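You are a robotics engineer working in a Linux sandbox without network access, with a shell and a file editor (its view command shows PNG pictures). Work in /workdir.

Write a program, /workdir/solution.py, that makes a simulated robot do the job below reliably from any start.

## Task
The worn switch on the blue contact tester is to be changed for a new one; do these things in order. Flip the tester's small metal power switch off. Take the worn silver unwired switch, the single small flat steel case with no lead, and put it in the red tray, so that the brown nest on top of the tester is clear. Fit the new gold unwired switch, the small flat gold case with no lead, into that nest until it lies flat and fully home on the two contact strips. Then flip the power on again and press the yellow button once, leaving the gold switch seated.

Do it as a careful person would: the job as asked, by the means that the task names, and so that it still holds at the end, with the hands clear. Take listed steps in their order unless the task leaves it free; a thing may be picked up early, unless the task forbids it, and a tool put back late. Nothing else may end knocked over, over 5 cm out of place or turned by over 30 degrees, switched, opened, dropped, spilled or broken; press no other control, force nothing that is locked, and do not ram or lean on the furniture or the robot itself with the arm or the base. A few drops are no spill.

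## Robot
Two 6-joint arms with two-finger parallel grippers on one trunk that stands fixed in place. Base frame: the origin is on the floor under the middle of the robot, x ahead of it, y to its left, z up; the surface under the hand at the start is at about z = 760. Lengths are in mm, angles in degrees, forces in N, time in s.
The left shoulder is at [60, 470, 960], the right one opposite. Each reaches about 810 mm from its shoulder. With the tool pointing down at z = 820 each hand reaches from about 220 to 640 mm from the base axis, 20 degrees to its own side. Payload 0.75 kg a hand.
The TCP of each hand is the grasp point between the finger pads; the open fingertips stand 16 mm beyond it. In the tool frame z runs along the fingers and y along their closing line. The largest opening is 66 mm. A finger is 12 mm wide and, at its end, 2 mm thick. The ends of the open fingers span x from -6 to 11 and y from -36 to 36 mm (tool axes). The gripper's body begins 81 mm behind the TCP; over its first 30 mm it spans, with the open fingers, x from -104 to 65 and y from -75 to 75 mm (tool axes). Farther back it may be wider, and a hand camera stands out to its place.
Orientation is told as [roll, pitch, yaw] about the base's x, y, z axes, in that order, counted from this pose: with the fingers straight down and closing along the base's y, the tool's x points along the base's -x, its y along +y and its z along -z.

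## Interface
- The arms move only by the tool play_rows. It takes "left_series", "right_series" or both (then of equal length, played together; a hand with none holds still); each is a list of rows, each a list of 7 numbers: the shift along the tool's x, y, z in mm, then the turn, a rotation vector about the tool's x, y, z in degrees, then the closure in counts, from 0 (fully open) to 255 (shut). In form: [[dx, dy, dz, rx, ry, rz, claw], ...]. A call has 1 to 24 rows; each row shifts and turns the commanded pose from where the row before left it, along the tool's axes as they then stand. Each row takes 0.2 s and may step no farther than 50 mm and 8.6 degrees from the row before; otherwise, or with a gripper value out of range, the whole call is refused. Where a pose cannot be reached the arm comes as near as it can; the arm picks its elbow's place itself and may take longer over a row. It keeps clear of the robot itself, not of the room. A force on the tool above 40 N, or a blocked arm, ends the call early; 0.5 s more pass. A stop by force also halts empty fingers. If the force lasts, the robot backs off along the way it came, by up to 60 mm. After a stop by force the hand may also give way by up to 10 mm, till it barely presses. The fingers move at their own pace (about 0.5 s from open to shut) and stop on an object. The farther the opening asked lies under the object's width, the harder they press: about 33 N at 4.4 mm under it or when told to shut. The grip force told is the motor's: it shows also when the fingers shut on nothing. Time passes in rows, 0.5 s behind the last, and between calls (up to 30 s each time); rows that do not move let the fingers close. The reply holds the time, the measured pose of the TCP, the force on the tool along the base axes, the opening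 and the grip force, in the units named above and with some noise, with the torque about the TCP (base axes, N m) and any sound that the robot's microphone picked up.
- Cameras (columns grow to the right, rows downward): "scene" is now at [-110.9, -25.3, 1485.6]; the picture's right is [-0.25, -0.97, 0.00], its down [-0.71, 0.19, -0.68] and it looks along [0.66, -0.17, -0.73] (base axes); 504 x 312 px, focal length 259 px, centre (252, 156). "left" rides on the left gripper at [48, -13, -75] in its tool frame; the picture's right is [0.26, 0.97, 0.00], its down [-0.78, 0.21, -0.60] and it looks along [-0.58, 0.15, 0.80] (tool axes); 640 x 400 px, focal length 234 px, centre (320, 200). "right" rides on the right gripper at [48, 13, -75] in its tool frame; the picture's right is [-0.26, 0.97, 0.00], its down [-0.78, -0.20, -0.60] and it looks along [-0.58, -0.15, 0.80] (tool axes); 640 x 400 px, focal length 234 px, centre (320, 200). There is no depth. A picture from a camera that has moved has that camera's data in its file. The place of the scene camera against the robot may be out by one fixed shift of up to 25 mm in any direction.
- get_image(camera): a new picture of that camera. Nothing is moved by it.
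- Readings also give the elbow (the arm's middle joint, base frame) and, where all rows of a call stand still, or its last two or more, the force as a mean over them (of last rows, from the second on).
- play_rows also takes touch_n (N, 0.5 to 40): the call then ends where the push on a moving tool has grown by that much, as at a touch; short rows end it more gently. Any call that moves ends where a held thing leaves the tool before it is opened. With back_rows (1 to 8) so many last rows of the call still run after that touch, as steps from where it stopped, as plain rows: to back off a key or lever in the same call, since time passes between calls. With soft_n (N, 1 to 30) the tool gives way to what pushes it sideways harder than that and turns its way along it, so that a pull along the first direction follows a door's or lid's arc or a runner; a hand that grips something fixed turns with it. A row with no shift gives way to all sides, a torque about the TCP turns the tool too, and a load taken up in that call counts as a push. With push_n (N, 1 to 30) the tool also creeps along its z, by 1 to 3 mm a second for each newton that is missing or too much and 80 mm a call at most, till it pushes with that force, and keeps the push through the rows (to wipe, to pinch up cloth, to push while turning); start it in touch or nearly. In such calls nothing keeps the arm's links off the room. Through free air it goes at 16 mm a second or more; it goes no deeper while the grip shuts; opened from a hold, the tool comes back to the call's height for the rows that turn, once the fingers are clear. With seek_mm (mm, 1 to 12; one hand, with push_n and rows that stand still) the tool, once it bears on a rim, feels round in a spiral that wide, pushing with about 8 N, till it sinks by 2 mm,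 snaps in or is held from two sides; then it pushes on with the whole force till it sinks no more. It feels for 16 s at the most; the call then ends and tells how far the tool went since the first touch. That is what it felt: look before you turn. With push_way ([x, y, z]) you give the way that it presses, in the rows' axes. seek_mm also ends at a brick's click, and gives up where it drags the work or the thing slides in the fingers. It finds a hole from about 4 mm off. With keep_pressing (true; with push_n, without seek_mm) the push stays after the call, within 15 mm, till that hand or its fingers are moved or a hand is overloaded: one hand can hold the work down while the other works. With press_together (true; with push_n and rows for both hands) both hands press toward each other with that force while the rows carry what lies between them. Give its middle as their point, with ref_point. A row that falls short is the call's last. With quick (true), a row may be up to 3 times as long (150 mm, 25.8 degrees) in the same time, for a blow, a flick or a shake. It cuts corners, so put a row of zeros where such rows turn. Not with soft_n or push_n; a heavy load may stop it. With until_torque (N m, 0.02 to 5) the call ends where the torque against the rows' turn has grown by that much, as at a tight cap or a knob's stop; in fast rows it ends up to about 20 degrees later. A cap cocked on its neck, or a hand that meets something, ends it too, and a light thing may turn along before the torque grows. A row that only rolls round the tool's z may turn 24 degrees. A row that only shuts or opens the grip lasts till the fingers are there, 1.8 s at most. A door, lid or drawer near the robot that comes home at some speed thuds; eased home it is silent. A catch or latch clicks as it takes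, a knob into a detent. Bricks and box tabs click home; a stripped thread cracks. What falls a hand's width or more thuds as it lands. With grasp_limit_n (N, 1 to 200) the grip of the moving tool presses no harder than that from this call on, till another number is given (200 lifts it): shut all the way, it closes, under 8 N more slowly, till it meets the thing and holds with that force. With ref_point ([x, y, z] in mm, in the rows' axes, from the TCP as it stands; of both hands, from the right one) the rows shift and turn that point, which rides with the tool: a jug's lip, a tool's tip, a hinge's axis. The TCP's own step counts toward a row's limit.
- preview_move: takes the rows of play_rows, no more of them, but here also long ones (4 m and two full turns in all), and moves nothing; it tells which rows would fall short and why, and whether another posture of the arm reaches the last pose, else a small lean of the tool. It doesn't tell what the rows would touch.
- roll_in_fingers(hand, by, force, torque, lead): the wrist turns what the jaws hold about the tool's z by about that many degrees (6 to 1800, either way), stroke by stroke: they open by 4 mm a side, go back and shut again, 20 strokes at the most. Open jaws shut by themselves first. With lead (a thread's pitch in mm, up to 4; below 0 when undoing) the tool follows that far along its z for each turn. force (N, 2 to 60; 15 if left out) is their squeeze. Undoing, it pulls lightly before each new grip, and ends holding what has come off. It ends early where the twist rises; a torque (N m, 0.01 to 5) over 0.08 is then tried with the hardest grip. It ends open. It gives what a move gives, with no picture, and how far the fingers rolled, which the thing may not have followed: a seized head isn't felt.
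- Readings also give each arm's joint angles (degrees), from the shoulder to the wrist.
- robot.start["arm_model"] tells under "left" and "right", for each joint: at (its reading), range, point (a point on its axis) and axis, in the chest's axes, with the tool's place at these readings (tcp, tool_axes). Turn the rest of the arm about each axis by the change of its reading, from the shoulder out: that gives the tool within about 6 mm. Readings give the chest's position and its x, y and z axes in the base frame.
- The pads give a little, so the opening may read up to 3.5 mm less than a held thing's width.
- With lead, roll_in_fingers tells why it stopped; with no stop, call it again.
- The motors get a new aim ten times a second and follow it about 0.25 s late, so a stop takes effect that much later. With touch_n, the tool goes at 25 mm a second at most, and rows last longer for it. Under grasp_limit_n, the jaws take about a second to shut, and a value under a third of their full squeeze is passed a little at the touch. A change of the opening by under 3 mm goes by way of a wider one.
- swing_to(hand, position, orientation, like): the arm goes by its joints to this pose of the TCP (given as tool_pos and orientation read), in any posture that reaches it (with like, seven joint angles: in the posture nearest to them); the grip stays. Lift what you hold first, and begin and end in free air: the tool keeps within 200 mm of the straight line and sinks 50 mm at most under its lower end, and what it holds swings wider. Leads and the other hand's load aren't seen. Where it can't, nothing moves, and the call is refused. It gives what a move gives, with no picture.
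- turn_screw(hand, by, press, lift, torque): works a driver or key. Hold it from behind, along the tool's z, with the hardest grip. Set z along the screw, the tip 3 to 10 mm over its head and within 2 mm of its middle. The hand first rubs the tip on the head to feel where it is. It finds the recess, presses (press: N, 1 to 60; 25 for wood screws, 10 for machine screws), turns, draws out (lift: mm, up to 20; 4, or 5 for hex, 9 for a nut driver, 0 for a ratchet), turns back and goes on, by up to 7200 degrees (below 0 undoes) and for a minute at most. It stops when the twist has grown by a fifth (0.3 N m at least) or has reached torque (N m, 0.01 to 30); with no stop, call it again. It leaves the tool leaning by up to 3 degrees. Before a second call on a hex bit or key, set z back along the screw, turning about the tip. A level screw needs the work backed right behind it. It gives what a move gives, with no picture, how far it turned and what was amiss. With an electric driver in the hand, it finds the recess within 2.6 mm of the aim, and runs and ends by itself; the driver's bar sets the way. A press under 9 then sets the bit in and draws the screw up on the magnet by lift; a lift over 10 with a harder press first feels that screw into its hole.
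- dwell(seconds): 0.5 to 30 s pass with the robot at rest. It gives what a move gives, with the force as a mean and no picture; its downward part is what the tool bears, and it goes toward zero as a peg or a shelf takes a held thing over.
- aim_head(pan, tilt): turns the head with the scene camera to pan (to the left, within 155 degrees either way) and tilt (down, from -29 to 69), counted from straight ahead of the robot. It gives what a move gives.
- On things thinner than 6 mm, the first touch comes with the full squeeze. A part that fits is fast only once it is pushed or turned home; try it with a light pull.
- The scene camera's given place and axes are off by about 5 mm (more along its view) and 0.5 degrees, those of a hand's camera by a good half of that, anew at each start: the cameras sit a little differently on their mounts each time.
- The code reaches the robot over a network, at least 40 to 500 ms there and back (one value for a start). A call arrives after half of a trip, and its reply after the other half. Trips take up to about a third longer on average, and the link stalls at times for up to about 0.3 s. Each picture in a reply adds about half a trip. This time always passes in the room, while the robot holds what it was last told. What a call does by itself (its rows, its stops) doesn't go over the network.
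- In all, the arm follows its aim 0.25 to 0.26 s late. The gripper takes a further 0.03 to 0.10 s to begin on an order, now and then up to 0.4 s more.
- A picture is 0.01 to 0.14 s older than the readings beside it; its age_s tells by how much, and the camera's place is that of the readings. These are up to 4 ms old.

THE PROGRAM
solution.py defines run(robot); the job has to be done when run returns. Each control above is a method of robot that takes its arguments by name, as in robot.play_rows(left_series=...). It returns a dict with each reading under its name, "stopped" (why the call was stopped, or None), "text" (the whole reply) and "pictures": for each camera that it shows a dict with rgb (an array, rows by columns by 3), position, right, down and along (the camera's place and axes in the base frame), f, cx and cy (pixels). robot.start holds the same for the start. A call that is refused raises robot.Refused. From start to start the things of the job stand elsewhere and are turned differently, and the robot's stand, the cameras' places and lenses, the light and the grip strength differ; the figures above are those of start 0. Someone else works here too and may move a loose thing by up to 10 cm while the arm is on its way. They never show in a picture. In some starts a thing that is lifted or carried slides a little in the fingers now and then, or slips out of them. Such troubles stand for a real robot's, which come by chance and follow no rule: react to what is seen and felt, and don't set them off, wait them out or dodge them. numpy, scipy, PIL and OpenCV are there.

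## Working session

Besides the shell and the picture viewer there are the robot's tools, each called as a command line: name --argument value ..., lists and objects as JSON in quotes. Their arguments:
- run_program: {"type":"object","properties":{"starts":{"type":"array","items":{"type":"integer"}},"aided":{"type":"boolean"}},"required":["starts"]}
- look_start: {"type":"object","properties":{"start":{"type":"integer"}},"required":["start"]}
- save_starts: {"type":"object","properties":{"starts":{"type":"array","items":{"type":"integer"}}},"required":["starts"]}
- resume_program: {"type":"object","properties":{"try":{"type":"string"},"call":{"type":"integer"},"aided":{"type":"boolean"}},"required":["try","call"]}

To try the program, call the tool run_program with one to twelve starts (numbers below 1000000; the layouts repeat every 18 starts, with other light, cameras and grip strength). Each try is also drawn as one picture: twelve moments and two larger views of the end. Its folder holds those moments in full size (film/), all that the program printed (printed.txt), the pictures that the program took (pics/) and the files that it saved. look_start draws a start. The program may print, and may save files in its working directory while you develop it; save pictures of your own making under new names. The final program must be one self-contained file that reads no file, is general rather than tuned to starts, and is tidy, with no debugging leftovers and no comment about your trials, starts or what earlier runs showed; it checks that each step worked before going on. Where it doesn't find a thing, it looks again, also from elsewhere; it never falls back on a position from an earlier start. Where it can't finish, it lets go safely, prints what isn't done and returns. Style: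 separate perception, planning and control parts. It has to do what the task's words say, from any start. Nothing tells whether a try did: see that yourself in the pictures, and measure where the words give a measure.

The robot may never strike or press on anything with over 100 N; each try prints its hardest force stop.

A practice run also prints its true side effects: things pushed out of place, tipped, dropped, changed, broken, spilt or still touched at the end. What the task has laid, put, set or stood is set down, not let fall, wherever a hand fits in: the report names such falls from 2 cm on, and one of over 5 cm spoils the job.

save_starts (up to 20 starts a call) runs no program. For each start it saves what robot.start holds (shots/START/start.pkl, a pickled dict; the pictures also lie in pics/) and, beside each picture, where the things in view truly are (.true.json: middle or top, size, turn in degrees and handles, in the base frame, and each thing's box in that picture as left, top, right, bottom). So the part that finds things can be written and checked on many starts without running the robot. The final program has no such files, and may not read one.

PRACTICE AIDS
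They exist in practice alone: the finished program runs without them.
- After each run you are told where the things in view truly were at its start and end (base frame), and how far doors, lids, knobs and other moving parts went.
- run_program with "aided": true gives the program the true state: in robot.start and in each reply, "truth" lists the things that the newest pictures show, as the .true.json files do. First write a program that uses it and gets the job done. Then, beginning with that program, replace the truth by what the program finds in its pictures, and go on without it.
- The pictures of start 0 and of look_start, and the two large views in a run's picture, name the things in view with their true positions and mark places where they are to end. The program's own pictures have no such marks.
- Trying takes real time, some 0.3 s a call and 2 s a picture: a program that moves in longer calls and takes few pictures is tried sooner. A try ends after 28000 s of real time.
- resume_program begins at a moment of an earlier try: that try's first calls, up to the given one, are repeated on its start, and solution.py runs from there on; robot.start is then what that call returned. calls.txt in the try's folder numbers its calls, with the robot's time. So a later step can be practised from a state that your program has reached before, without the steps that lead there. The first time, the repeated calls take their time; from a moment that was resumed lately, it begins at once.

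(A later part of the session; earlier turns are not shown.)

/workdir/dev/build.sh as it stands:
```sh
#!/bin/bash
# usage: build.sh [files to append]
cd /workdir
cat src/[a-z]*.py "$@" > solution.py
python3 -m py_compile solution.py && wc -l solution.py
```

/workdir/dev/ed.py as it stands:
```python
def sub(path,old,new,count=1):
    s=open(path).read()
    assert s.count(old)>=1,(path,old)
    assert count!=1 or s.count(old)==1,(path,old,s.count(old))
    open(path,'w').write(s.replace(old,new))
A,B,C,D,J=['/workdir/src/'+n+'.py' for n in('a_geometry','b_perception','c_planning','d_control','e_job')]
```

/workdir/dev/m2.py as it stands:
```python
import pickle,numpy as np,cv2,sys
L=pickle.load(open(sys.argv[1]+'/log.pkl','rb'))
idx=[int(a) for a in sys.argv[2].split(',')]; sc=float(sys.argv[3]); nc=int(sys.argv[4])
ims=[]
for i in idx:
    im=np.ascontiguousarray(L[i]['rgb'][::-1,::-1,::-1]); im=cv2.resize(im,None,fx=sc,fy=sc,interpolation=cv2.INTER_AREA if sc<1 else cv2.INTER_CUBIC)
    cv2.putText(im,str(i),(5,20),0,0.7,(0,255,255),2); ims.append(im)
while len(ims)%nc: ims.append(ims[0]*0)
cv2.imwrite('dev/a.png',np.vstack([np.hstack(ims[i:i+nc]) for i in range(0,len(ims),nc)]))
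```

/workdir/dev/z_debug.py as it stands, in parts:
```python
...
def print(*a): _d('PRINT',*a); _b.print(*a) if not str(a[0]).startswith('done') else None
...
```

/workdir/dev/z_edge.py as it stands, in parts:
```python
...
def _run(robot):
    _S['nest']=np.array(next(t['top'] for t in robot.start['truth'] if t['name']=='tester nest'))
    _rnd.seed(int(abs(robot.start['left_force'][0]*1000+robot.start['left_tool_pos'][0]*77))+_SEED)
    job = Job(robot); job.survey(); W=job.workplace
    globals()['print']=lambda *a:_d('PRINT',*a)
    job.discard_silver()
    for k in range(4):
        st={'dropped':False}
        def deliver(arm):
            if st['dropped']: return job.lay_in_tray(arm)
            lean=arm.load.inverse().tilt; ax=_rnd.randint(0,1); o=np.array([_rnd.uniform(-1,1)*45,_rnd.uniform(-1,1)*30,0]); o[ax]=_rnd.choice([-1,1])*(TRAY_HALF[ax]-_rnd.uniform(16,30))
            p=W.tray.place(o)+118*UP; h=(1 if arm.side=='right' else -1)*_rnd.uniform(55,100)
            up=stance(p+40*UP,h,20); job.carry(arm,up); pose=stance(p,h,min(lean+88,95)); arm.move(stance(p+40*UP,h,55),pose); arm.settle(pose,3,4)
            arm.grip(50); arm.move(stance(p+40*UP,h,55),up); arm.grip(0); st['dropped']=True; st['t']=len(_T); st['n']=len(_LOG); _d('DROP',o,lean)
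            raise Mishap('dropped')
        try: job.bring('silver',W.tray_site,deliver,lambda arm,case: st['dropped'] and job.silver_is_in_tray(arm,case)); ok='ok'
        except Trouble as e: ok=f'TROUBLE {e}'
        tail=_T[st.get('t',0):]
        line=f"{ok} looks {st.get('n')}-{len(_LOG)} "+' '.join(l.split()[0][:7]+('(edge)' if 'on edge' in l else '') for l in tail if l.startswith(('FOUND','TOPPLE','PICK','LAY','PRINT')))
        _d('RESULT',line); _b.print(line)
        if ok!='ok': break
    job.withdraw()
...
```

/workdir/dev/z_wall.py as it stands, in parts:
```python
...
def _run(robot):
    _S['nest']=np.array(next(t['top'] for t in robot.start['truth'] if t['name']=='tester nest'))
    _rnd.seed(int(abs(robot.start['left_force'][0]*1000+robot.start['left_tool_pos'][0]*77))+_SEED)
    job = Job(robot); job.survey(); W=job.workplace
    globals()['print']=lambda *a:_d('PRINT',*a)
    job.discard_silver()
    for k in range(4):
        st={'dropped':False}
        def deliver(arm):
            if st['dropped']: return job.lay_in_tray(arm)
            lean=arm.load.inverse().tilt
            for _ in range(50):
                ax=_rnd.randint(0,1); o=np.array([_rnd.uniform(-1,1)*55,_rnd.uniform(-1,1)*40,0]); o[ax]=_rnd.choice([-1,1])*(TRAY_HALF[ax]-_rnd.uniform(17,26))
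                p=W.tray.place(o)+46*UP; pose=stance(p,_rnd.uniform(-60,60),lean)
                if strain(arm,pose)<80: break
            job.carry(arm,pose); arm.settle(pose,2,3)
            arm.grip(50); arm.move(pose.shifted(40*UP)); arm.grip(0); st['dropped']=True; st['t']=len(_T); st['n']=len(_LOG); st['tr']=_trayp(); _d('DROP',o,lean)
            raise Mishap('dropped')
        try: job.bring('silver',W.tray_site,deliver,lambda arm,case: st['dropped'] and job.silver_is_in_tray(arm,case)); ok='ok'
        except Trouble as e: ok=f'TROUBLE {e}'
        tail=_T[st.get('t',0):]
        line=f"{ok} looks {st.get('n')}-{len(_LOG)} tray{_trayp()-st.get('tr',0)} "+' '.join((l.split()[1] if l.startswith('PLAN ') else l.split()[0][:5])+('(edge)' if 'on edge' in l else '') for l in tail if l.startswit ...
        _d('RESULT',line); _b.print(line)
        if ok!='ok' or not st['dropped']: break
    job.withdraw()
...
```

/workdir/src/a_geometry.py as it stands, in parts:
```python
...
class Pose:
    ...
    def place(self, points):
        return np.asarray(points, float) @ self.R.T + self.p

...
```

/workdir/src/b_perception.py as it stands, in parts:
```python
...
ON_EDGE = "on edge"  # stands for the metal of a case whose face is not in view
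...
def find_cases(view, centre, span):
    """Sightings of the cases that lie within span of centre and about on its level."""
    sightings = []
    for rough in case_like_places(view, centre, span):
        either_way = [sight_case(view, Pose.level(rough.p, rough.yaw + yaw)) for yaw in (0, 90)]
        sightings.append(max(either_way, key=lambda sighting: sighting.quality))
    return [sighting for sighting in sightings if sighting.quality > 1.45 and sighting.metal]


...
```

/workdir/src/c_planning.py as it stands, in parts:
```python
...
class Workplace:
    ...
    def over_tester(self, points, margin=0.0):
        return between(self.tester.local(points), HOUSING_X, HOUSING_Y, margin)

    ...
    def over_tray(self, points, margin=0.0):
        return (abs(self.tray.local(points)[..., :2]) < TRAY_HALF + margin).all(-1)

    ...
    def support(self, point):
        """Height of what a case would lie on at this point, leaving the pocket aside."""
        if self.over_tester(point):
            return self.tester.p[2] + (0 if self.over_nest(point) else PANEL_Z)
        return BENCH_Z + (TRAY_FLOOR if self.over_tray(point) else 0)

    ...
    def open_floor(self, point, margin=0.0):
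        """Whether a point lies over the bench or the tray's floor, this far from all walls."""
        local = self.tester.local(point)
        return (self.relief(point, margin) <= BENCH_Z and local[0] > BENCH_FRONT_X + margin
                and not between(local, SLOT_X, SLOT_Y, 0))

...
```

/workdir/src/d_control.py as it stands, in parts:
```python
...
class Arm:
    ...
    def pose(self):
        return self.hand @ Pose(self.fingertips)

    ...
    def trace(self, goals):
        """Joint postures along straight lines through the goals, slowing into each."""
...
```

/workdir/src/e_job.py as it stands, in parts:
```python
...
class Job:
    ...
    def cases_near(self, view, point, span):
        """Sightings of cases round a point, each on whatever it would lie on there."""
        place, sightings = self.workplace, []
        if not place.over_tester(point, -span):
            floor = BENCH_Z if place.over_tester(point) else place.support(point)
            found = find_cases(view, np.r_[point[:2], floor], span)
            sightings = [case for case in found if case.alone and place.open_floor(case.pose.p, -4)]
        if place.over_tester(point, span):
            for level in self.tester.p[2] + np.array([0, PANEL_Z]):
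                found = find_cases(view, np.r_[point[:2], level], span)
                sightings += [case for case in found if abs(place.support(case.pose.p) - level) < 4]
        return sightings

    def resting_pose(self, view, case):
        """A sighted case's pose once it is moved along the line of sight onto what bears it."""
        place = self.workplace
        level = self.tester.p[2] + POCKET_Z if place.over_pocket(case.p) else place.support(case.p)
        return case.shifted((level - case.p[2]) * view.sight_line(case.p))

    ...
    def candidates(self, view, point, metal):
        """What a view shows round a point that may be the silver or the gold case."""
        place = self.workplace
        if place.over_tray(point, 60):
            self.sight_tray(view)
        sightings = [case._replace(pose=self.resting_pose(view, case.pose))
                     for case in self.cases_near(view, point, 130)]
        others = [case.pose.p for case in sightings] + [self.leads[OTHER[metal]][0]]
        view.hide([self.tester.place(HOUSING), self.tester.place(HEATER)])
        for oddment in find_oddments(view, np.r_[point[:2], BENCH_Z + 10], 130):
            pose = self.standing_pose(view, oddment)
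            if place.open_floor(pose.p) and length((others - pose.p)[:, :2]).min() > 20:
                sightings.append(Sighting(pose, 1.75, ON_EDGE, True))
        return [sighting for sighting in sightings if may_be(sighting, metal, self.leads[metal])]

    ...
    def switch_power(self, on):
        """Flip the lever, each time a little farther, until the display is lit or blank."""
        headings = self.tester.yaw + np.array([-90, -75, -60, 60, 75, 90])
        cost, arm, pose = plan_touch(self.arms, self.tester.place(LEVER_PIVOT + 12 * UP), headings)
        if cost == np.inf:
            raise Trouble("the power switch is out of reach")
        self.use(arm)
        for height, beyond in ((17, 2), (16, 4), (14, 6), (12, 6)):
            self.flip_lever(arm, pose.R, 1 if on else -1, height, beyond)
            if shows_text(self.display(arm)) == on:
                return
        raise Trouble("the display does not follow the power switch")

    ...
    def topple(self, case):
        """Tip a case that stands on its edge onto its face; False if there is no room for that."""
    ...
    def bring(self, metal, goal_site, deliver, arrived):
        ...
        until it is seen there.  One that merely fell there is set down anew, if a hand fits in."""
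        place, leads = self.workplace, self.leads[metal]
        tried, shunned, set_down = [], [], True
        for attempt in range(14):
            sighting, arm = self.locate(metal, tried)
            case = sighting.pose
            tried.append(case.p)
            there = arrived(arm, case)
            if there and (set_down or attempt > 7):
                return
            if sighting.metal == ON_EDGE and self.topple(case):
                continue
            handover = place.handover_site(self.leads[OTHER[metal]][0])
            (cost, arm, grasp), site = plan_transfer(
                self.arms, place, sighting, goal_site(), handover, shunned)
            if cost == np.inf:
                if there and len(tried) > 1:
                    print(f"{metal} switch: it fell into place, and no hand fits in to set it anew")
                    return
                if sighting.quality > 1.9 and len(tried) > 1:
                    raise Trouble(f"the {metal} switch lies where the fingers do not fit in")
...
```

```bash
cd /workdir && python3 - <<'E'
exec(open('dev/ed.py').read())
sub(J,'''            if there and (set_down or attempt > 7):
                return
            if sighting.metal == ON_EDGE and self.topple(case):
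                continue
            handover''','''            if there and set_down:
                return
            handover''')
sub(J,'''            if cost == np.inf:
                if there and len(tried) > 1:
                    print(f"{metal} switch: it fell into place, and no hand fits in to set it anew")
                    return
                if sighting.quality > 1.9 and len(tried) > 1:
''','''            if there and (attempt > 7 or len(tried) > (4 if cost < np.inf else 2)):
                print(f"{metal} switch: it fell into place and could not be set down anew")
                return
            if sighting.metal == ON_EDGE and self.topple(case):
                continue
            if cost == np.inf:
                if sighting.quality > 1.9 and len(tried) > 1 and not there:
''')
E
sed -i 's/^_SEED=0/_SEED=1/' dev/z_edge.py; sed -i "s/if ok!='ok': break/if ok!='ok' or 'anew' in ' '.join(tail): break/" dev/z_edge.py; sed -i "s/if ok!='ok' or not st\['dropped'\]: break/if ok!='ok' or 'anew' in ' '.join(tail): break/" dev/z_wall.py
dev/build.sh dev/z_debug.py dev/z_wall.py; python3 dev/lint.py
```

```text
1976 solution.py
```

run_program --starts '[8,15,3,6]' --aided true

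```text
start 8: the program ran to its end; ended at 592 s after 402 calls; force stops 0; side effects: none; picture: runs/038_start8/film.png
truly, at the start (base frame, mm): tester power switch middle [551.0, -43.0, 839.0], turned to 18.0 degrees (shut -18.0, open 18.0); unwired switch middle [554.0, 70.0, 836.0], turned -45.0 degrees; red parts tray top [418.0, -228.0, 763.0], turned 160.0 degrees; unwired switch middle [369.0, -80.0, 764.0], turned 137.0 degrees; tester nest top [550.0, 82.0, 830.0], turned -90.0 degrees; test button middle [547.0, 10.0, 827.0], slid to -0.0 (shut 0.0, open 4.0); parts tray middle [418.0, -228.0, 780.0], turned 160.0 degrees; wired switch middle [364.0, 399.0, 843.0], turned -47.0 degrees; heat dial middle [564.0, -281.0, 845.0], turned to 0.0 degrees (shut 0.0, open 180.0)
truly, at the end (base frame, mm): tester power switch middle [551.0, -43.0, 839.0], turned to 18.0 degrees (shut -18.0, open 18.0); unwired switch middle [414.0, -210.0, 768.0], turned -63.0 degrees; red parts tray top [414.0, -212.0, 763.0], turned 159.0 degrees; unwired switch middle [369.0, -80.0, 764.0], turned 137.0 degrees; tester nest top [550.0, 82.0, 830.0], turned -90.0 degrees; test button middle [547.0, 10.0, 827.0], slid to -0.0 (shut 0.0, open 4.0); wired switch middle [364.0, 399.0, 843.0], turned -47.0 degrees; wired switch middle [396.0, 494.0, 858.0], turned -72.0 degrees; wired switch middle [378.0, 546.0, 870.0], turned -100.0 degrees; wired switch middle [451.0, 516.0, 858.0], turned -91.0 degrees; steel case middle [317.0, 431.0, 764.0], turned -110.0 degrees; wired switch middle [436.0, 548.0, 857.0], turned -75.0 degrees; wired switch middle [360.0, 513.0, 789.0], turned -81.0 degrees; white sleeve bunch middle [525.0, 408.0, 822.0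], turned -87.0 degrees; switch bunch middle [513.0, 459.0, 821.0], turned -90.0 degrees; steel case middle [333.0, 513.0, 764.0], turned -106.0 degrees
truly, parts that move: tester power switch turns from -18 (shut) to 18 (open) degrees: 18 at the start, 18 to 18 on the way, 18 at the end; test button slides from 0 (shut) to 4 (open) mm: -0 at the start, -0 to -0 on the way, -0 at the end; heat dial turns from 0 (shut) to 180 (open) degrees: 0 at the start, 0 to 0 on the way, 0 at the end; cooling fan switch turns from -18 (shut) to 18 (open) degrees: -18 at the start, -18 to -18 on the way, -18 at the end
ok looks 18-25 tray[1. 1. 1.] PRINT 497 LAY_I
ok looks 28-42 tray[1. 0. 0.] PRINT 243 TOPPL LAY_A 11 TOPPL 16 LAY_I
ok looks 45-62 tray[-9. 12. -2.] PRINT 362 PRINT 687 LAY_A 14 LAY_I
ok looks 65-79 tray[3. 3. 0.] PRINT 187 TOPPL LAY_A 8 TOPPL 12 LAY_I

start 15: the program ran to its end; ended at 534 s after 328 calls; force stops 0; side effects: none; picture: runs/038_start15/film.png
truly, at the start (base frame, mm): unwired switch middle [550.0, 65.0, 836.0], turned -90.0 degrees; red parts tray top [370.0, -170.0, 763.0], turned -90.0 degrees; unwired switch middle [390.0, 50.0, 764.0], turned -90.0 degrees; tester nest top [550.0, 82.0, 830.0], turned -90.0 degrees; test button middle [547.0, 10.0, 827.0], slid to -0.0 (shut 0.0, open 4.0); wired switch middle [364.0, 399.0, 843.0], turned -47.0 degrees; parts tray middle [370.0, -170.0, 780.0], turned -90.0 degrees; wired switch middle [377.0, 450.0, 805.0], turned -159.0 degrees; switch bunch middle [523.0, 380.0, 789.0], turned -90.0 degrees; steel case middle [317.0, 431.0, 764.0], turned -110.0 degrees
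truly, at the end (base frame, mm): tester power switch middle [551.0, -43.0, 839.0], turned to 18.0 degrees (shut -18.0, open 18.0); unwired switch middle [410.0, -109.0, 768.0], turned 104.0 degrees; red parts tray top [382.0, -160.0, 763.0], turned -89.0 degrees; unwired switch middle [390.0, 50.0, 764.0], turned -90.0 degrees; tester nest top [550.0, 82.0, 830.0], turned -90.0 degrees; test button middle [547.0, 10.0, 827.0], slid to -0.0 (shut 0.0, open 4.0); wired switch middle [364.0, 399.0, 843.0], turned -47.0 degrees; wired switch middle [396.0, 494.0, 858.0], turned -72.0 degrees; wired switch middle [378.0, 546.0, 870.0], turned -100.0 degrees; steel case middle [317.0, 431.0, 764.0], turned -110.0 degrees; wired switch middle [451.0, 516.0, 858.0], turned -91.0 degrees; wired switch middle [360.0, 513.0, 789.0], turned -81.0 degrees; wired switch middle [436.0, 548.0, 857.0], turned -75.0 degrees; cooling fan switch middle [560.0, -336.0, 852.0], turned to -18.0 degrees (shut -18.0, open 18.0); white sleeve bunch middle [525.0, 408.0, 822.0], turned -87.0 degrees; switch bunch middle [514.0, 459.0, 821.0], turned -90.0 degrees
truly, parts that move: test button slides from 0 (shut) to 4 (open) mm: -0 at the start, -0 to -0 on the way, -0 at the end; heat dial turns from 0 (shut) to 180 (open) degrees: 0 at the start, 0 to 0 on the way, 0 at the end; tester power switch turns from -18 (shut) to 18 (open) degrees: 18 at the start, 18 to 18 on the way, 18 at the end; cooling fan switch turns from -18 (shut) to 18 (open) degrees: -18 at the start, -18 to -18 on the way, -18 at the end
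ok looks 20-30 tray[2. 4. 0.] PRINT 330 LAY_A 6 LAY_I
ok looks 33-40 tray[2. 2. 0.] PRINT 425 LAY_I
ok looks 43-59 tray[4. 1. 1.] PRINT inf 585 LAY_A 6 LAY_I
ok looks 62-71 tray[1. 1. 0.] PRINT inf inf inf PRINT

start 3: the program ran to its end; ended at 1343 s after 717 calls; force stops 0; side effects: none; picture: runs/038_start3/film.png
truly, at the start (base frame, mm): tester power switch middle [501.0, 107.0, 839.0], turned to 18.0 degrees (shut -18.0, open 18.0); red parts tray top [320.0, -20.0, 763.0], turned -90.0 degrees; unwired switch middle [340.0, 200.0, 764.0], turned -90.0 degrees; tester nest top [500.0, 232.0, 830.0], turned -90.0 degrees; test button middle [497.0, 160.0, 827.0], slid to -0.0 (shut 0.0, open 4.0); parts tray middle [320.0, -20.0, 780.0], turned -90.0 degrees; wired switch middle [314.0, 549.0, 843.0], turned -47.0 degrees; white sleeve bunch middle [475.0, 558.0, 822.0], turned -87.0 degrees; switch bunch middle [473.0, 530.0, 789.0], turned -90.0 degrees; switch bunch middle [536.0, 482.0, 805.0], turned -90.0 degrees; white sleeve bunch middle [540.0, 529.0, 828.0], turned -91.0 degrees; switch bunch middle [463.0, 609.0, 821.0], turned -90.0 degrees; heat dial middle [514.0, -131.0, 845.0], turned to 0.0 degrees (shut 0.0, open 180.0); wired switch middle [346.0, 644.0, 858.0], turned -72.0 degrees; wired switch middle [327.0, 600.0, 805.0], turned -159.0 degrees; cooling fan switch middle [510.0, -186.0, 852.0], turned to -18.0 degrees (shut -18.0, open 18.0)
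truly, at the end (base frame, mm): unwired switch middle [320.0, -104.0, 764.0], turned -89.0 degrees; red parts tray top [330.0, -14.0, 763.0], turned -90.0 degrees; unwired switch middle [340.0, 200.0, 764.0], turned -90.0 degrees; tester nest top [500.0, 232.0, 830.0], turned -90.0 degrees; wired switch middle [314.0, 549.0, 843.0], turned -47.0 degrees; wired switch middle [346.0, 644.0, 858.0], turned -72.0 degrees; white sleeve bunch middle [475.0, 558.0, 822.0], turned -87.0 degrees; switch bunch middle [473.0, 530.0, 789.0], turned -90.0 degrees; switch bunch middle [463.0, 609.0, 821.0], turned -90.0 degrees; switch bunch middle [536.0, 482.0, 805.0], turned -90.0 degrees; heat dial middle [514.0, -131.0, 845.0], turned to 0.0 degrees (shut 0.0, open 180.0); wired switch middle [331.0, 688.0, 862.0], turned -76.0 degrees; wired switch middle [401.0, 666.0, 858.0], turned -91.0 degrees; white sleeve bunch middle [540.0, 529.0, 828.0], turned -91.0 degrees; wired switch middle [328.0, 696.0, 870.0], turned -100.0 degrees; wired switch middle [386.0, 698.0, 857.0], turned -75.0 degrees
truly, parts that move: tester power switch turns from -18 (shut) to 18 (open) degrees: 18 at the start, 18 to 18 on the way, 18 at the end; test button slides from 0 (shut) to 4 (open) mm: -0 at the start, -0 to -0 on the way, -0 at the end; heat dial turns from 0 (shut) to 180 (open) degrees: 0 at the start, 0 to 0 on the way, 0 at the end; cooling fan switch turns from -18 (shut) to 18 (open) degrees: -18 at the start, -18 to -18 on the way, -18 at the end
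ok looks 12-32 tray[5. 8. 0.] PRINT 269 LAY_A 18 LAY_I PRINT 98 LAY_I
ok looks 35-129 tray[3. 2. 0.] PRINT inf 658 LAY_A 47 PRINT 86 PRINT 116 PRINT 167 PRINT 207 PRINT 236 PRINT 287 PRINT 316 PRINT
TROUBLE the silver switch was not found looks None-255 tray[330. -14. -90.] 8 LAY_I 9 PRINT 269 LAY_A 18 LAY_I PRINT 98 LAY_I 6 PRINT inf 658 LAY_A 47 PRINT 86 PRINT 116 PRINT 167 PRINT 207 PRINT 236 PRINT 287 PRINT 316 PRINT 36 PRINT 76 PRINT 116 PRINT 207 PRINT 207 PRINT 247 PRINT 286 PRINT 326 PRINT 381 PRINT 406 PRINT

start 6: the program ran to its end; ended at 342 s after 243 calls; force stops 0; side effects: none; picture: runs/038_start6/film.png
truly, at the start (base frame, mm): tester power switch middle [501.0, -93.0, 839.0], turned to 18.0 degrees (shut -18.0, open 18.0); unwired switch middle [511.0, 37.0, 836.0], turned -70.0 degrees; red parts tray top [361.0, -174.0, 763.0], turned -114.0 degrees; unwired switch middle [263.0, -16.0, 764.0], turned 167.0 degrees; tester nest top [500.0, 32.0, 830.0], turned -90.0 degrees; test button middle [497.0, -40.0, 827.0], slid to -0.0 (shut 0.0, open 4.0); parts tray middle [361.0, -174.0, 780.0], turned -114.0 degrees; heat dial middle [514.0, -331.0, 845.0], turned to 0.0 degrees (shut 0.0, open 180.0); wired switch middle [314.0, 349.0, 843.0], turned -47.0 degrees; white sleeve bunch middle [475.0, 358.0, 822.0], turned -87.0 degrees; switch bunch middle [473.0, 330.0, 789.0], turned -90.0 degrees; switch bunch middle [536.0, 282.0, 805.0], turned -90.0 degrees; wired switch middle [327.0, 400.0, 805.0], turned -159.0 degrees; wired switch middle [346.0, 444.0, 858.0], turned -72.0 degrees; switch bunch middle [463.0, 409.0, 821.0], turned -90.0 degrees; white sleeve bunch middle [540.0, 329.0, 828.0], turned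 -91.0 degrees
truly, at the end (base frame, mm): unwired switch middle [418.0, -131.0, 768.0], turned -129.0 degrees; red parts tray top [365.0, -169.0, 763.0], turned -113.0 degrees; unwired switch middle [263.0, -16.0, 764.0], turned 167.0 degrees; tester nest top [500.0, 32.0, 830.0], turned -90.0 degrees; test button middle [497.0, -40.0, 827.0], slid to -0.0 (shut 0.0, open 4.0); wired switch middle [314.0, 349.0, 843.0], turned -47.0 degrees; wired switch middle [346.0, 444.0, 858.0], turned -72.0 degrees; wired switch middle [328.0, 496.0, 870.0], turned -100.0 degrees; wired switch middle [331.0, 488.0, 862.0], turned -76.0 degrees; wired switch middle [401.0, 466.0, 858.0], turned -91.0 degrees; wired switch middle [327.0, 400.0, 805.0], turned -159.0 degrees; wired switch middle [386.0, 498.0, 857.0], turned -75.0 degrees; wired switch middle [406.0, 511.0, 849.0], turned -110.0 degrees; wired switch middle [310.0, 463.0, 789.0], turned -81.0 degrees; switch bunch middle [463.0, 409.0, 821.0], turned -90.0 degrees; wired switch middle [356.0, 519.0, 826.0], turned -93.0 degrees
truly, parts that move: tester power switch turns from -18 (shut) to 18 (open) degrees: 18 at the start, 18 to 18 on the way, 18 at the end; test button slides from 0 (shut) to 4 (open) mm: -0 at the start, -0 to -0 on the way, -0 at the end; heat dial turns from 0 (shut) to 180 (open) degrees: 0 at the start, 0 to 0 on the way, 0 at the end; cooling fan switch turns from -18 (shut) to 18 (open) degrees: -18 at the start, -18 to -18 on the way, -18 at the end
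ok looks 14-25 tray[0. 1. 0.] PRINT 299 LAY_A 12 LAY_I
ok looks 28-40 tray[1. 1. 0.] PRINT 778 LAY_A 19 LAY_I
ok looks 43-57 tray[0. 0. 0.] PRINT inf inf inf PRINT
```

```bash
cd /workdir && t=runs/038_start3/trace.txt; n=$(grep -n '^DROP' $t | sed -n 2p | cut -d: -f1); tail -n +$n $t | grep -v '   move nudge' | grep -v '  correct \[' | sed -n '28,125p' | cut -c1-190
```

```text
FOUND [-138.8 -293.2  -69. ] y147.8 t0.0 q2.12 silver
 look#38 r tip[-256.  -308.6   41.7] h30 l0 w65.9
  tray [-169.  -243.5  -72. ] y91.4 t0.0
PLAN inf None direct
  leads [[-139.0, -296.0], [-139.0, -293.0]]
LOCATE silver
   move t258.6 r tip[-188.2 -280.4   44. ] h0 l0 w65.9 miss [-1.5  1.6  1. ]  
  grip 66 r tip[-188.2 -280.4   44. ] h0 l0 w65.9
 look#39 r tip[-188.  -280.2   43.8] h0 l0 w65.9
  true [-140. -294.  -68.] y149 t0 [-160.  -32.  -72.] y-90 t0 [-171. -245.  -56.] y-90 t0
  tray [-169.  -245.5  -72. ] y91.4 t0.0
  cases 763 | [-138.7 -292.5  -69. ] y149.3 t0.0 q2.24 silver crowded
  odd [-138.2 -292.9  -62. ] y152.3 t0.0
   move t260.1 r tip[-185.5 -278.8   43. ] h-0 l0 w65.9 miss [ 0.8  0.  -0. ]  
  grip 66 r tip[-185.5 -278.8   43. ] h-0 l0 w65.9
 look#40 r tip[-185.3 -278.5   42.9] h-0 l0 w65.9
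  true [-140. -294.  -68.] y149 t0 [-160.  -32.  -72.] y-90 t0 [-171. -245.  -56.] y-90 t0
  tray [-170.9 -247.6  -72. ] y91.4 t0.0
  cases 763 | [-138.6 -292.3  -69. ] y149.2 t0.0 q2.22 silver crowded
  odd [-138.8 -293.8  -62. ] y127.8 t0.0
   move t263.2 r tip[-134.4 -304.5   42.6] h30 l0 w65.9 miss [-0.5  2.2 -0.4]  
  grip 66 r tip[-134.4 -304.5   42.6] h30 l0 w65.9
 look#41 r tip[-134.3 -303.6   42.5] h30 l0 w65.9
  true [-140. -294.  -68.] y149 t0 [-171. -245.  -56.] y-90 t0 [ 125. -602.  -56.] y-90 t0
  tray [-169.  -245.5  -72. ] y91.4 t0.0
  cases 760 | [-136.9 -292.2  -72. ] y149.0 t0.0 q2.28 silver 
FOUND [-137.5 -292.5  -69. ] y149.0 t0.0 q2.28 silver
 look#42 r tip[-134.2 -303.6   42.5] h30 l0 w65.9
  tray [-167.  -245.5  -72. ] y91.4 t0.0
PLAN 658 ('right', -47, 32, 'skew', -15) handover
PICK
  grip 48 r tip[-133.1 -304.9   42.3] h30 l0 w48.1
   move t272.0 r tip[-137.  -291.9  -36.6] h-47 l32 w48.1 miss [ 0.5  0.7 -0.2]  
 look#43 r tip[-136.8 -292.9  -36.2] h-47 l32 w48.1
  cases 763 | [-138.4 -291.4  -69. ] y148.0 t0.0 q2.01 silver 
   move t273.6 r tip[-137.2 -292.8  -54. ] h-48 l32 w48.1 miss [ 1.1 -1.4 -0.6]  
 look#44 r tip[-137.5 -293.5  -53.4] h-48 l32 w48.1
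  cases 763 | [-137.9 -291.9  -69. ] y148.0 t0.0 q1.87 silver crowded
   move t275.0 r tip[-137.9 -291.3  -67.7] h-48 l32 w47.9 miss [ 0.5  0.1 -1.4] {'press': 6.0} [-10.0, -18.2, 10.1]
  touch 0.1013016117932466
  correct z 1.5
  grip 48 r tip[-137.1 -289.4  -66.2] h-48 l32 w47.9
  grip 0 r tip[-136.8 -291.7  -62.6] h-49 l32 w17.9
LAY_ASIDE
   move t290.7 r tip[-175.6 -342.6  -47.3] h90 l32 w17.7 miss [-1.1 -0.7  0.3]  
   move t292.2 r tip[-174.5 -341.5  -64.2] h90 l32 w17.7 miss [-0.   0.5 -2.6] {'press': 6.0} [-6.2, -8.7, 9.3]
   move t293.3 r tip[-173.6 -340.   -64.8] h90 l32 w17.7 miss [0.8 1.9 1.8] {'press': 6.0} [-0.1, -1.4, 14.9]
  touch 0.0
LET_GO
  grip 30 r tip[-173.6 -340.1  -64.9] h89 l32 w29.6
   move t298.6 r tip[-172.4 -397.4   43. ] h90 l32 w29.6 miss [-0.2  0.9 -0. ]  
  leads [[-174.0, -340.0]]
LOCATE silver
   move t305.4 r tip[-221.5 -324.8   42.3] h-0 l1 w29.6 miss [ 0.9  0.4 -0.7]  
  grip 66 r tip[-221.7 -325.1   42.3] h-0 l1 w65.7
 look#45 r tip[-221.5 -324.6   42.3] h-0 l1 w65.7
  true [-180. -336.  -72.] y-89 t0 [-170. -246.  -56.] y-90 t0
  tray [-165.  -245.4  -72. ] y91.4 t0.0
  cases 760 | [-177.2 -335.7  -72. ] y91.5 t0.0 q2.20 silver 
FOUND [-177.2 -335.7  -72. ] y91.5 t0.0 q2.20 silver
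 look#46 r tip[-221.5 -324.4   42.4] h-0 l1 w65.7
  tray [-165.  -245.4  -72. ] y91.4 t0.0
PLAN 47 ('right', 90, 24, 'skew', 0) direct
PICK
  grip 48 r tip[-221.6 -324.9   42.6] h-0 l1 w47.7
   move t316.2 r tip[-176.6 -335.6  -40. ] h90 l24 w47.7 miss [ 0.8  0.1 -0.1]  
 look#47 r tip[-178.1 -333.6  -39.3] h90 l24 w47.7
PRINT silver switch: the case was not seen there; looking again
UNBURDEN
LET_GO
   move t318.5 r tip[-178.4 -363.1   41.5] h91 l24 w47.7 miss [-1.6  1.  -1.5]  
  leads [[-174.0, -340.0], [-177.0, -336.0]]
LOCATE silver
   move t323.8 r tip[-221.9 -326.1   43.3] h-0 l1 w47.7 miss [ 0.4 -0.9  0.3]  
  grip 66 r tip[-221.8 -325.9   43.5] h-0 l1 w65.7
 look#48 r tip[-221.7 -325.7   43.3] h-0 l1 w65.7
  true [-180. -336.  -72.] y-89 t0 [-170. -246.  -56.] y-90 t0
  tray [-165.  -245.4  -72. ] y91.4 t0.0
  cases 760 | [-177.2 -335.8  -72. ] y91.0 t0.0 q2.21 silver 
FOUND [-177.2 -335.8  -72. ] y91.0 t0.0 q2.21 silver
 look#49 r tip[-221.7 -325.7   43.3] h-0 l1 w65.7
  tray [-165.  -245.4  -72. ] y91.4 t0.0
PLAN 86 ('right', 90, 24, 'skew', 0) direct
PICK
  grip 48 r tip[-221.7 -325.9   43.6] h-0 l1 w47.7
   move t335.2 r tip[-176.5 -336.3  -40.4] h90 l24 w47.7 miss [ 0.8 -0.5 -0.5]  
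 look#50 r tip[-178.3 -334.7  -40. ] h90 l24 w47.7
PRINT silver switch: the case was not seen there; looking again
UNBURDEN
LET_GO
   move t337.5 r tip[-179.4 -364.7   40.5] h90 l24 w47.7 miss [-1.9  1.  -2.5]  
  leads [[-174.0, -340.0], [-177.0, -336.0], [-177.0, -336.0]]
LOCATE silver
   move t342.8 r tip[-220.5 -324.7   44.8] h-0 l0 w47.7 miss [1.8 0.4 1.8]  
  grip 66 r tip[-220.6 -324.7   45. ] h-0 l0 w65.7
 look#51 r tip[-220.4 -324.2   44.8] h-0 l0 w65.7
  true [-180. -336.  -72.] y-89 t0 [-170. -246.  -56.] y-90 t0
  tray [-165.  -245.4  -72. ] y91.4 t0.0
```

```bash
cd /workdir && t=runs/038_start3/trace.txt; grep -B2 'not seen there' $t | grep -E 'look#|cases' | cut -c1-100 | head -14; python3 dev/m2.py runs/038_start3 45,47,50,44 1 2
```

```text
 look#47 r tip[-178.1 -333.6  -39.3] h90 l24 w47.7
 look#50 r tip[-178.3 -334.7  -40. ] h90 l24 w47.7
 look#55 r tip[-179.8 -331.8  -39.2] h90 l16 w47.7
 look#62 r tip[-176.4 -334.4  -37. ] h90 l24 w47.7
 look#70 r tip[-176.3 -335.4  -39.5] h90 l24 w47.7
 look#81 r tip[-178.4 -332.5  -40.9] h90 l16 w47.7
 look#95 r tip[-178.7 -334.3  -37.6] h90 l24 w47.7
 look#113 r tip[-179.2 -336.2  -38. ] h90 l16 w47.7
 look#130 r tip[-178.4 -331.7  -36.7] h90 l17 w47.7
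 look#132 r tip[-178.2 -333.4  -38.8] h90 l16 w47.7
 look#136 r tip[-178.4 -333.5  -38.3] h90 l16 w47.7
 look#142 r tip[-178.6 -338.4  -42. ] h90 l23 w47.7
 look#149 r tip[-179.8 -337.8  -43.8] h90 l24 w47.7
 look#160 r tip[-178.  -332.   -35.4] h90 l25 w47.7
```

View /workdir/dev/a.png

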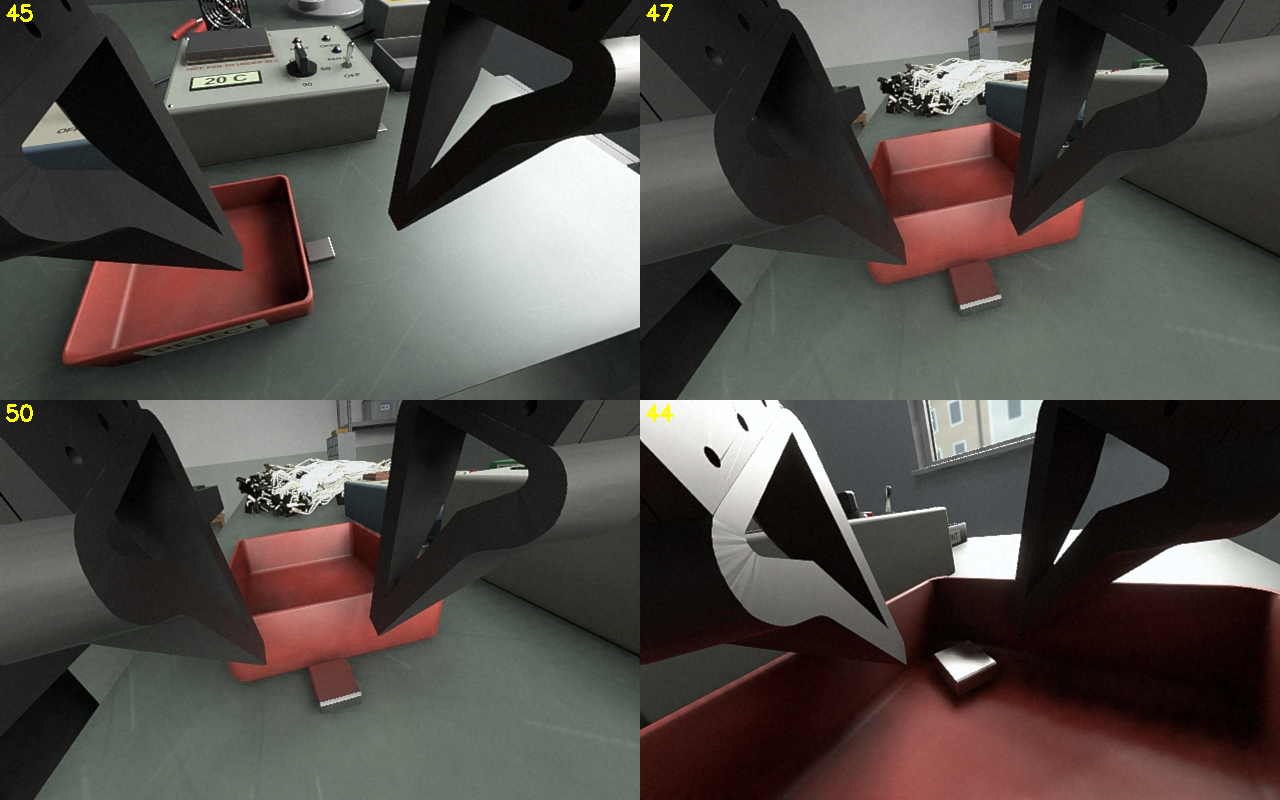

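```bash
cd /workdir && python3 - <<'E'
exec(open('dev/ed.py').read())
sub(B,'''    return [sighting for sighting in sightings if sighting.quality > 1.45 and sighting.metal]
''','''    return [sighting for sighting in sightings if sighting.quality > 1.45]
''')
sub(J,'''        """Sightings of cases round a point, each on whatever it would lie on there."""
''','''        """Sightings of cases round a point, each on whatever it would lie on there.  On the bench
        any colour will do, as a case mirrors what stands beside it."""
''')
sub(J,'''            sightings = [case for case in found if case.alone and place.open_floor(case.pose.p, -4)]
''','''            sightings = [case for case in found if place.open_floor(case.pose.p, -4)]
''')
sub(J,'''                sightings += [case for case in found if abs(place.support(case.pose.p) - level) < 4]
''','''                sightings += [case for case in found
                              if case.metal and abs(place.support(case.pose.p) - level) < 4]
''')
sub(J,'''                     for case in self.cases_near(view, point, 130)]
''','''                     for case in self.cases_near(view, point, 130)
                     if case.metal and (case.alone or not place.open_floor(case.pose.p, -4))]
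''')
E
grep -n "def cases_near" -A16 src/e_job.py; grep -n "def candidates" -A18 src/e_job.py
```

```text
140:    def cases_near(self, view, point, span):
141-        """Sightings of cases round a point, each on whatever it would lie on there.  On the bench
142-        any colour will do, as a case mirrors what stands beside it."""
143-        place, sightings = self.workplace, []
144-        if not place.over_tester(point, -span):
145-            floor = BENCH_Z if place.over_tester(point) else place.support(point)
146-            found = find_cases(view, np.r_[point[:2], floor], span)
147-            sightings = [case for case in found if place.open_floor(case.pose.p, -4)]
148-        if place.over_tester(point, span):
149-            for level in self.tester.p[2] + np.array([0, PANEL_Z]):
150-                found = find_cases(view, np.r_[point[:2], level], span)
151-                sightings += [case for case in found
152-                              if case.metal and abs(place.support(case.pose.p) - level) < 4]
153-        return sightings
154-
155-    def resting_pose(self, view, case):
156-        """A sighted case's pose once it is moved along the line of sight onto what bears it."""
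183:    def candidates(self, view, point, metal):
184-        """What a view shows round a point that may be the silver or the gold case."""
185-        place = self.workplace
186-        if place.over_tray(point, 60):
187-            self.sight_tray(view)
188-        sightings = [case._replace(pose=self.resting_pose(view, case.pose))
189-                     for case in self.cases_near(view, point, 130)
190-                     if case.metal and (case.alone or not place.open_floor(case.pose.p, -4))]
191-        others = [case.pose.p for case in sightings] + [self.leads[OTHER[metal]][0]]
192-        view.hide([self.tester.place(HOUSING), self.tester.place(HEATER)])
193-        for oddment in find_oddments(view, np.r_[point[:2], BENCH_Z + 10], 130):
194-            pose = self.standing_pose(view, oddment)
195-            if place.open_floor(pose.p) and length((others - pose.p)[:, :2]).min() > 20:
196-                sightings.append(Sighting(pose, 1.75, ON_EDGE, True))
197-        return [sighting for sighting in sightings if may_be(sighting, metal, self.leads[metal])]
198-
199-    def novelties(self, other_case):
200-        """The clearest spots between the parked hands where something new lies on the bench."""
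201-        return [spot for spot in find_novelties(self.overview, self.look_from_head())
```

```bash
cd /workdir && cat > dev/t66.py <<'E'
import glob,re,numpy as np
num=r'\[\s*(-?[\d.]+)\s+(-?[\d.]+)\s+(-?[\d.]+)\s*\]'
rows=[]
for f in sorted(glob.glob('runs/0[23]*_start*/trace.txt')):
    tray=None; true=None
    for l in open(f):
        if l.startswith(' look#'): true=None
        if l.startswith('  true'): true=np.array(re.findall(num,l),float).reshape(-1,3)
        m=re.match(r'  tray '+num,l)
        if m: tray=np.array(m.groups(),float)
        if l.startswith('  cases 76') and tray is not None and true is not None and len(true):
            for m in re.finditer(num+r' y\S+ t\S+ q(\S+) (\w+) (crowded)?',l):
                p=np.array(m.groups()[:3],float); T=true[true[:,2]<-58]
                if np.linalg.norm((p-tray)[:2])<75 and m.group(5)!='gold':
                    rows.append((bool(m.group(6)),len(T) and np.linalg.norm((T-p)[:,:2],axis=1).min()<12,float(m.group(4))))
rows=np.array(rows,float)
for c in(0,1):
    for t in(0,1):
        q=rows[(rows[:,0]==c)&(rows[:,1]==t),2]; print('crowded',c,'true',t,len(q),np.percentile(q,[0,50,90,100]) if len(q) else '')
E
python3 dev/t66.py
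```

```text
crowded 0 true 0 7 [1.46  1.49  1.534 1.57 ]
crowded 0 true 1 362 [1.57 2.05 2.27 2.5 ]
crowded 1 true 0 5 [1.45  1.48  1.554 1.57 ]
crowded 1 true 1 44 [1.81  2.2   2.307 2.41 ]
```

```bash
cd /workdir && python3 - <<'E'
exec(open('dev/ed.py').read())
sub(J,'''                     for case in self.cases_near(view, point, 130)
                     if case.metal and (case.alone or not place.open_floor(case.pose.p, -4))]
''','''                     for case in self.cases_near(view, point, 130) if case.metal
                     and (case.alone or place.over_tester(case.pose.p) or place.over_tray(case.pose.p))]
''')
sub(J,'''        sightings = [case._replace(pose=self.resting_pose(view, case.pose))
                     for case in self.cases_near(view, point, 130) if case.metal
                     and (case.alone or place.over_tester(case.pose.p) or place.over_tray(case.pose.p))]
''','''        sightings = []
        for case in self.cases_near(view, point, 130):
            pose = self.resting_pose(view, case.pose)
            if case.metal and (case.alone or place.over_tester(pose.p) or place.over_tray(pose.p)):
                sightings.append(case._replace(pose=pose))
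''')
E
dev/build.sh dev/z_debug.py dev/z_edge.py; python3 dev/lint.py; cat dev/z_far.py | head -40
```

```text
1973 solution.py


# ---- experiment: lay the silver case somewhere on the bench, forget it, and search ----
import random as _rnd
_SC=[]
def _nov(r,b,a):
    _SC.append(dict(before=b.rgb.astype(np.uint8),after=a.rgb.astype(np.uint8),pose=(b.pose.p,b.pose.R),f=b.focal,clear=b.clear,true=_S.get('put')))
    _d('NOVEL all',[np.round(p[:2]) for p in r[:6]]); _pk.dump(_SC,open('scenes.pkl','wb'))
_wrap(_G,'find_novelties',_nov)
_wrap(Job,'novelties',lambda r,j,o:_d('NOVEL',[np.round(p[:2]) for p in r],'put',_S.get('put')))
def _run(robot):
    _rnd.seed(int(abs(robot.start['left_force'][0]*1000+robot.start['left_tool_pos'][0]*77)))
    job = Job(robot); job.survey(); W=job.workplace
    globals()['print']=lambda *a:_d('PRINT',*a)
    for k in range(3):
        while True:
            p=np.array([_rnd.uniform(260,480),_rnd.uniform(-350,350),BENCH_Z])
            if W.open_floor(p,45) and not W.over_tray(p,45) and not W.in_clutter(p,45) and length((p-job.leads['gold'][0])[:2])>50 and job.within_reach(p): break
        site=Site([(p,0)],np.arange(0,360,30),[0])
        def aside(arm): job.lay_aside(arm,site); return True
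        try: job.bring("silver",lambda:site,aside,lambda arm,case: length((case.p-p)[:2])<25)
        except Trouble as e: _b.print('setup trouble',e); break
        true=_S['put']=job.leads['silver'][0].copy()
        far=max([W.tray.p,W.tester.place([-100,0,-72]),np.array([300,-200,760.])],key=lambda q:length(q-true))
        job.leads['silver'][:]=[far]; n=len(_LOG)
        try:
            s,_=job.locate('silver',[]); res=f'found {length((s.pose.p-true)[:2]):.0f} mm off, q {s.quality:.2f}'
        except Trouble as e: res=f'TROUBLE {e}'
        _b.print(f'{length(far-true):.0f} mm away: {res}, looks {len(_LOG)-n}')
        job.leads['silver'][:]=[true]
    job.withdraw()
```

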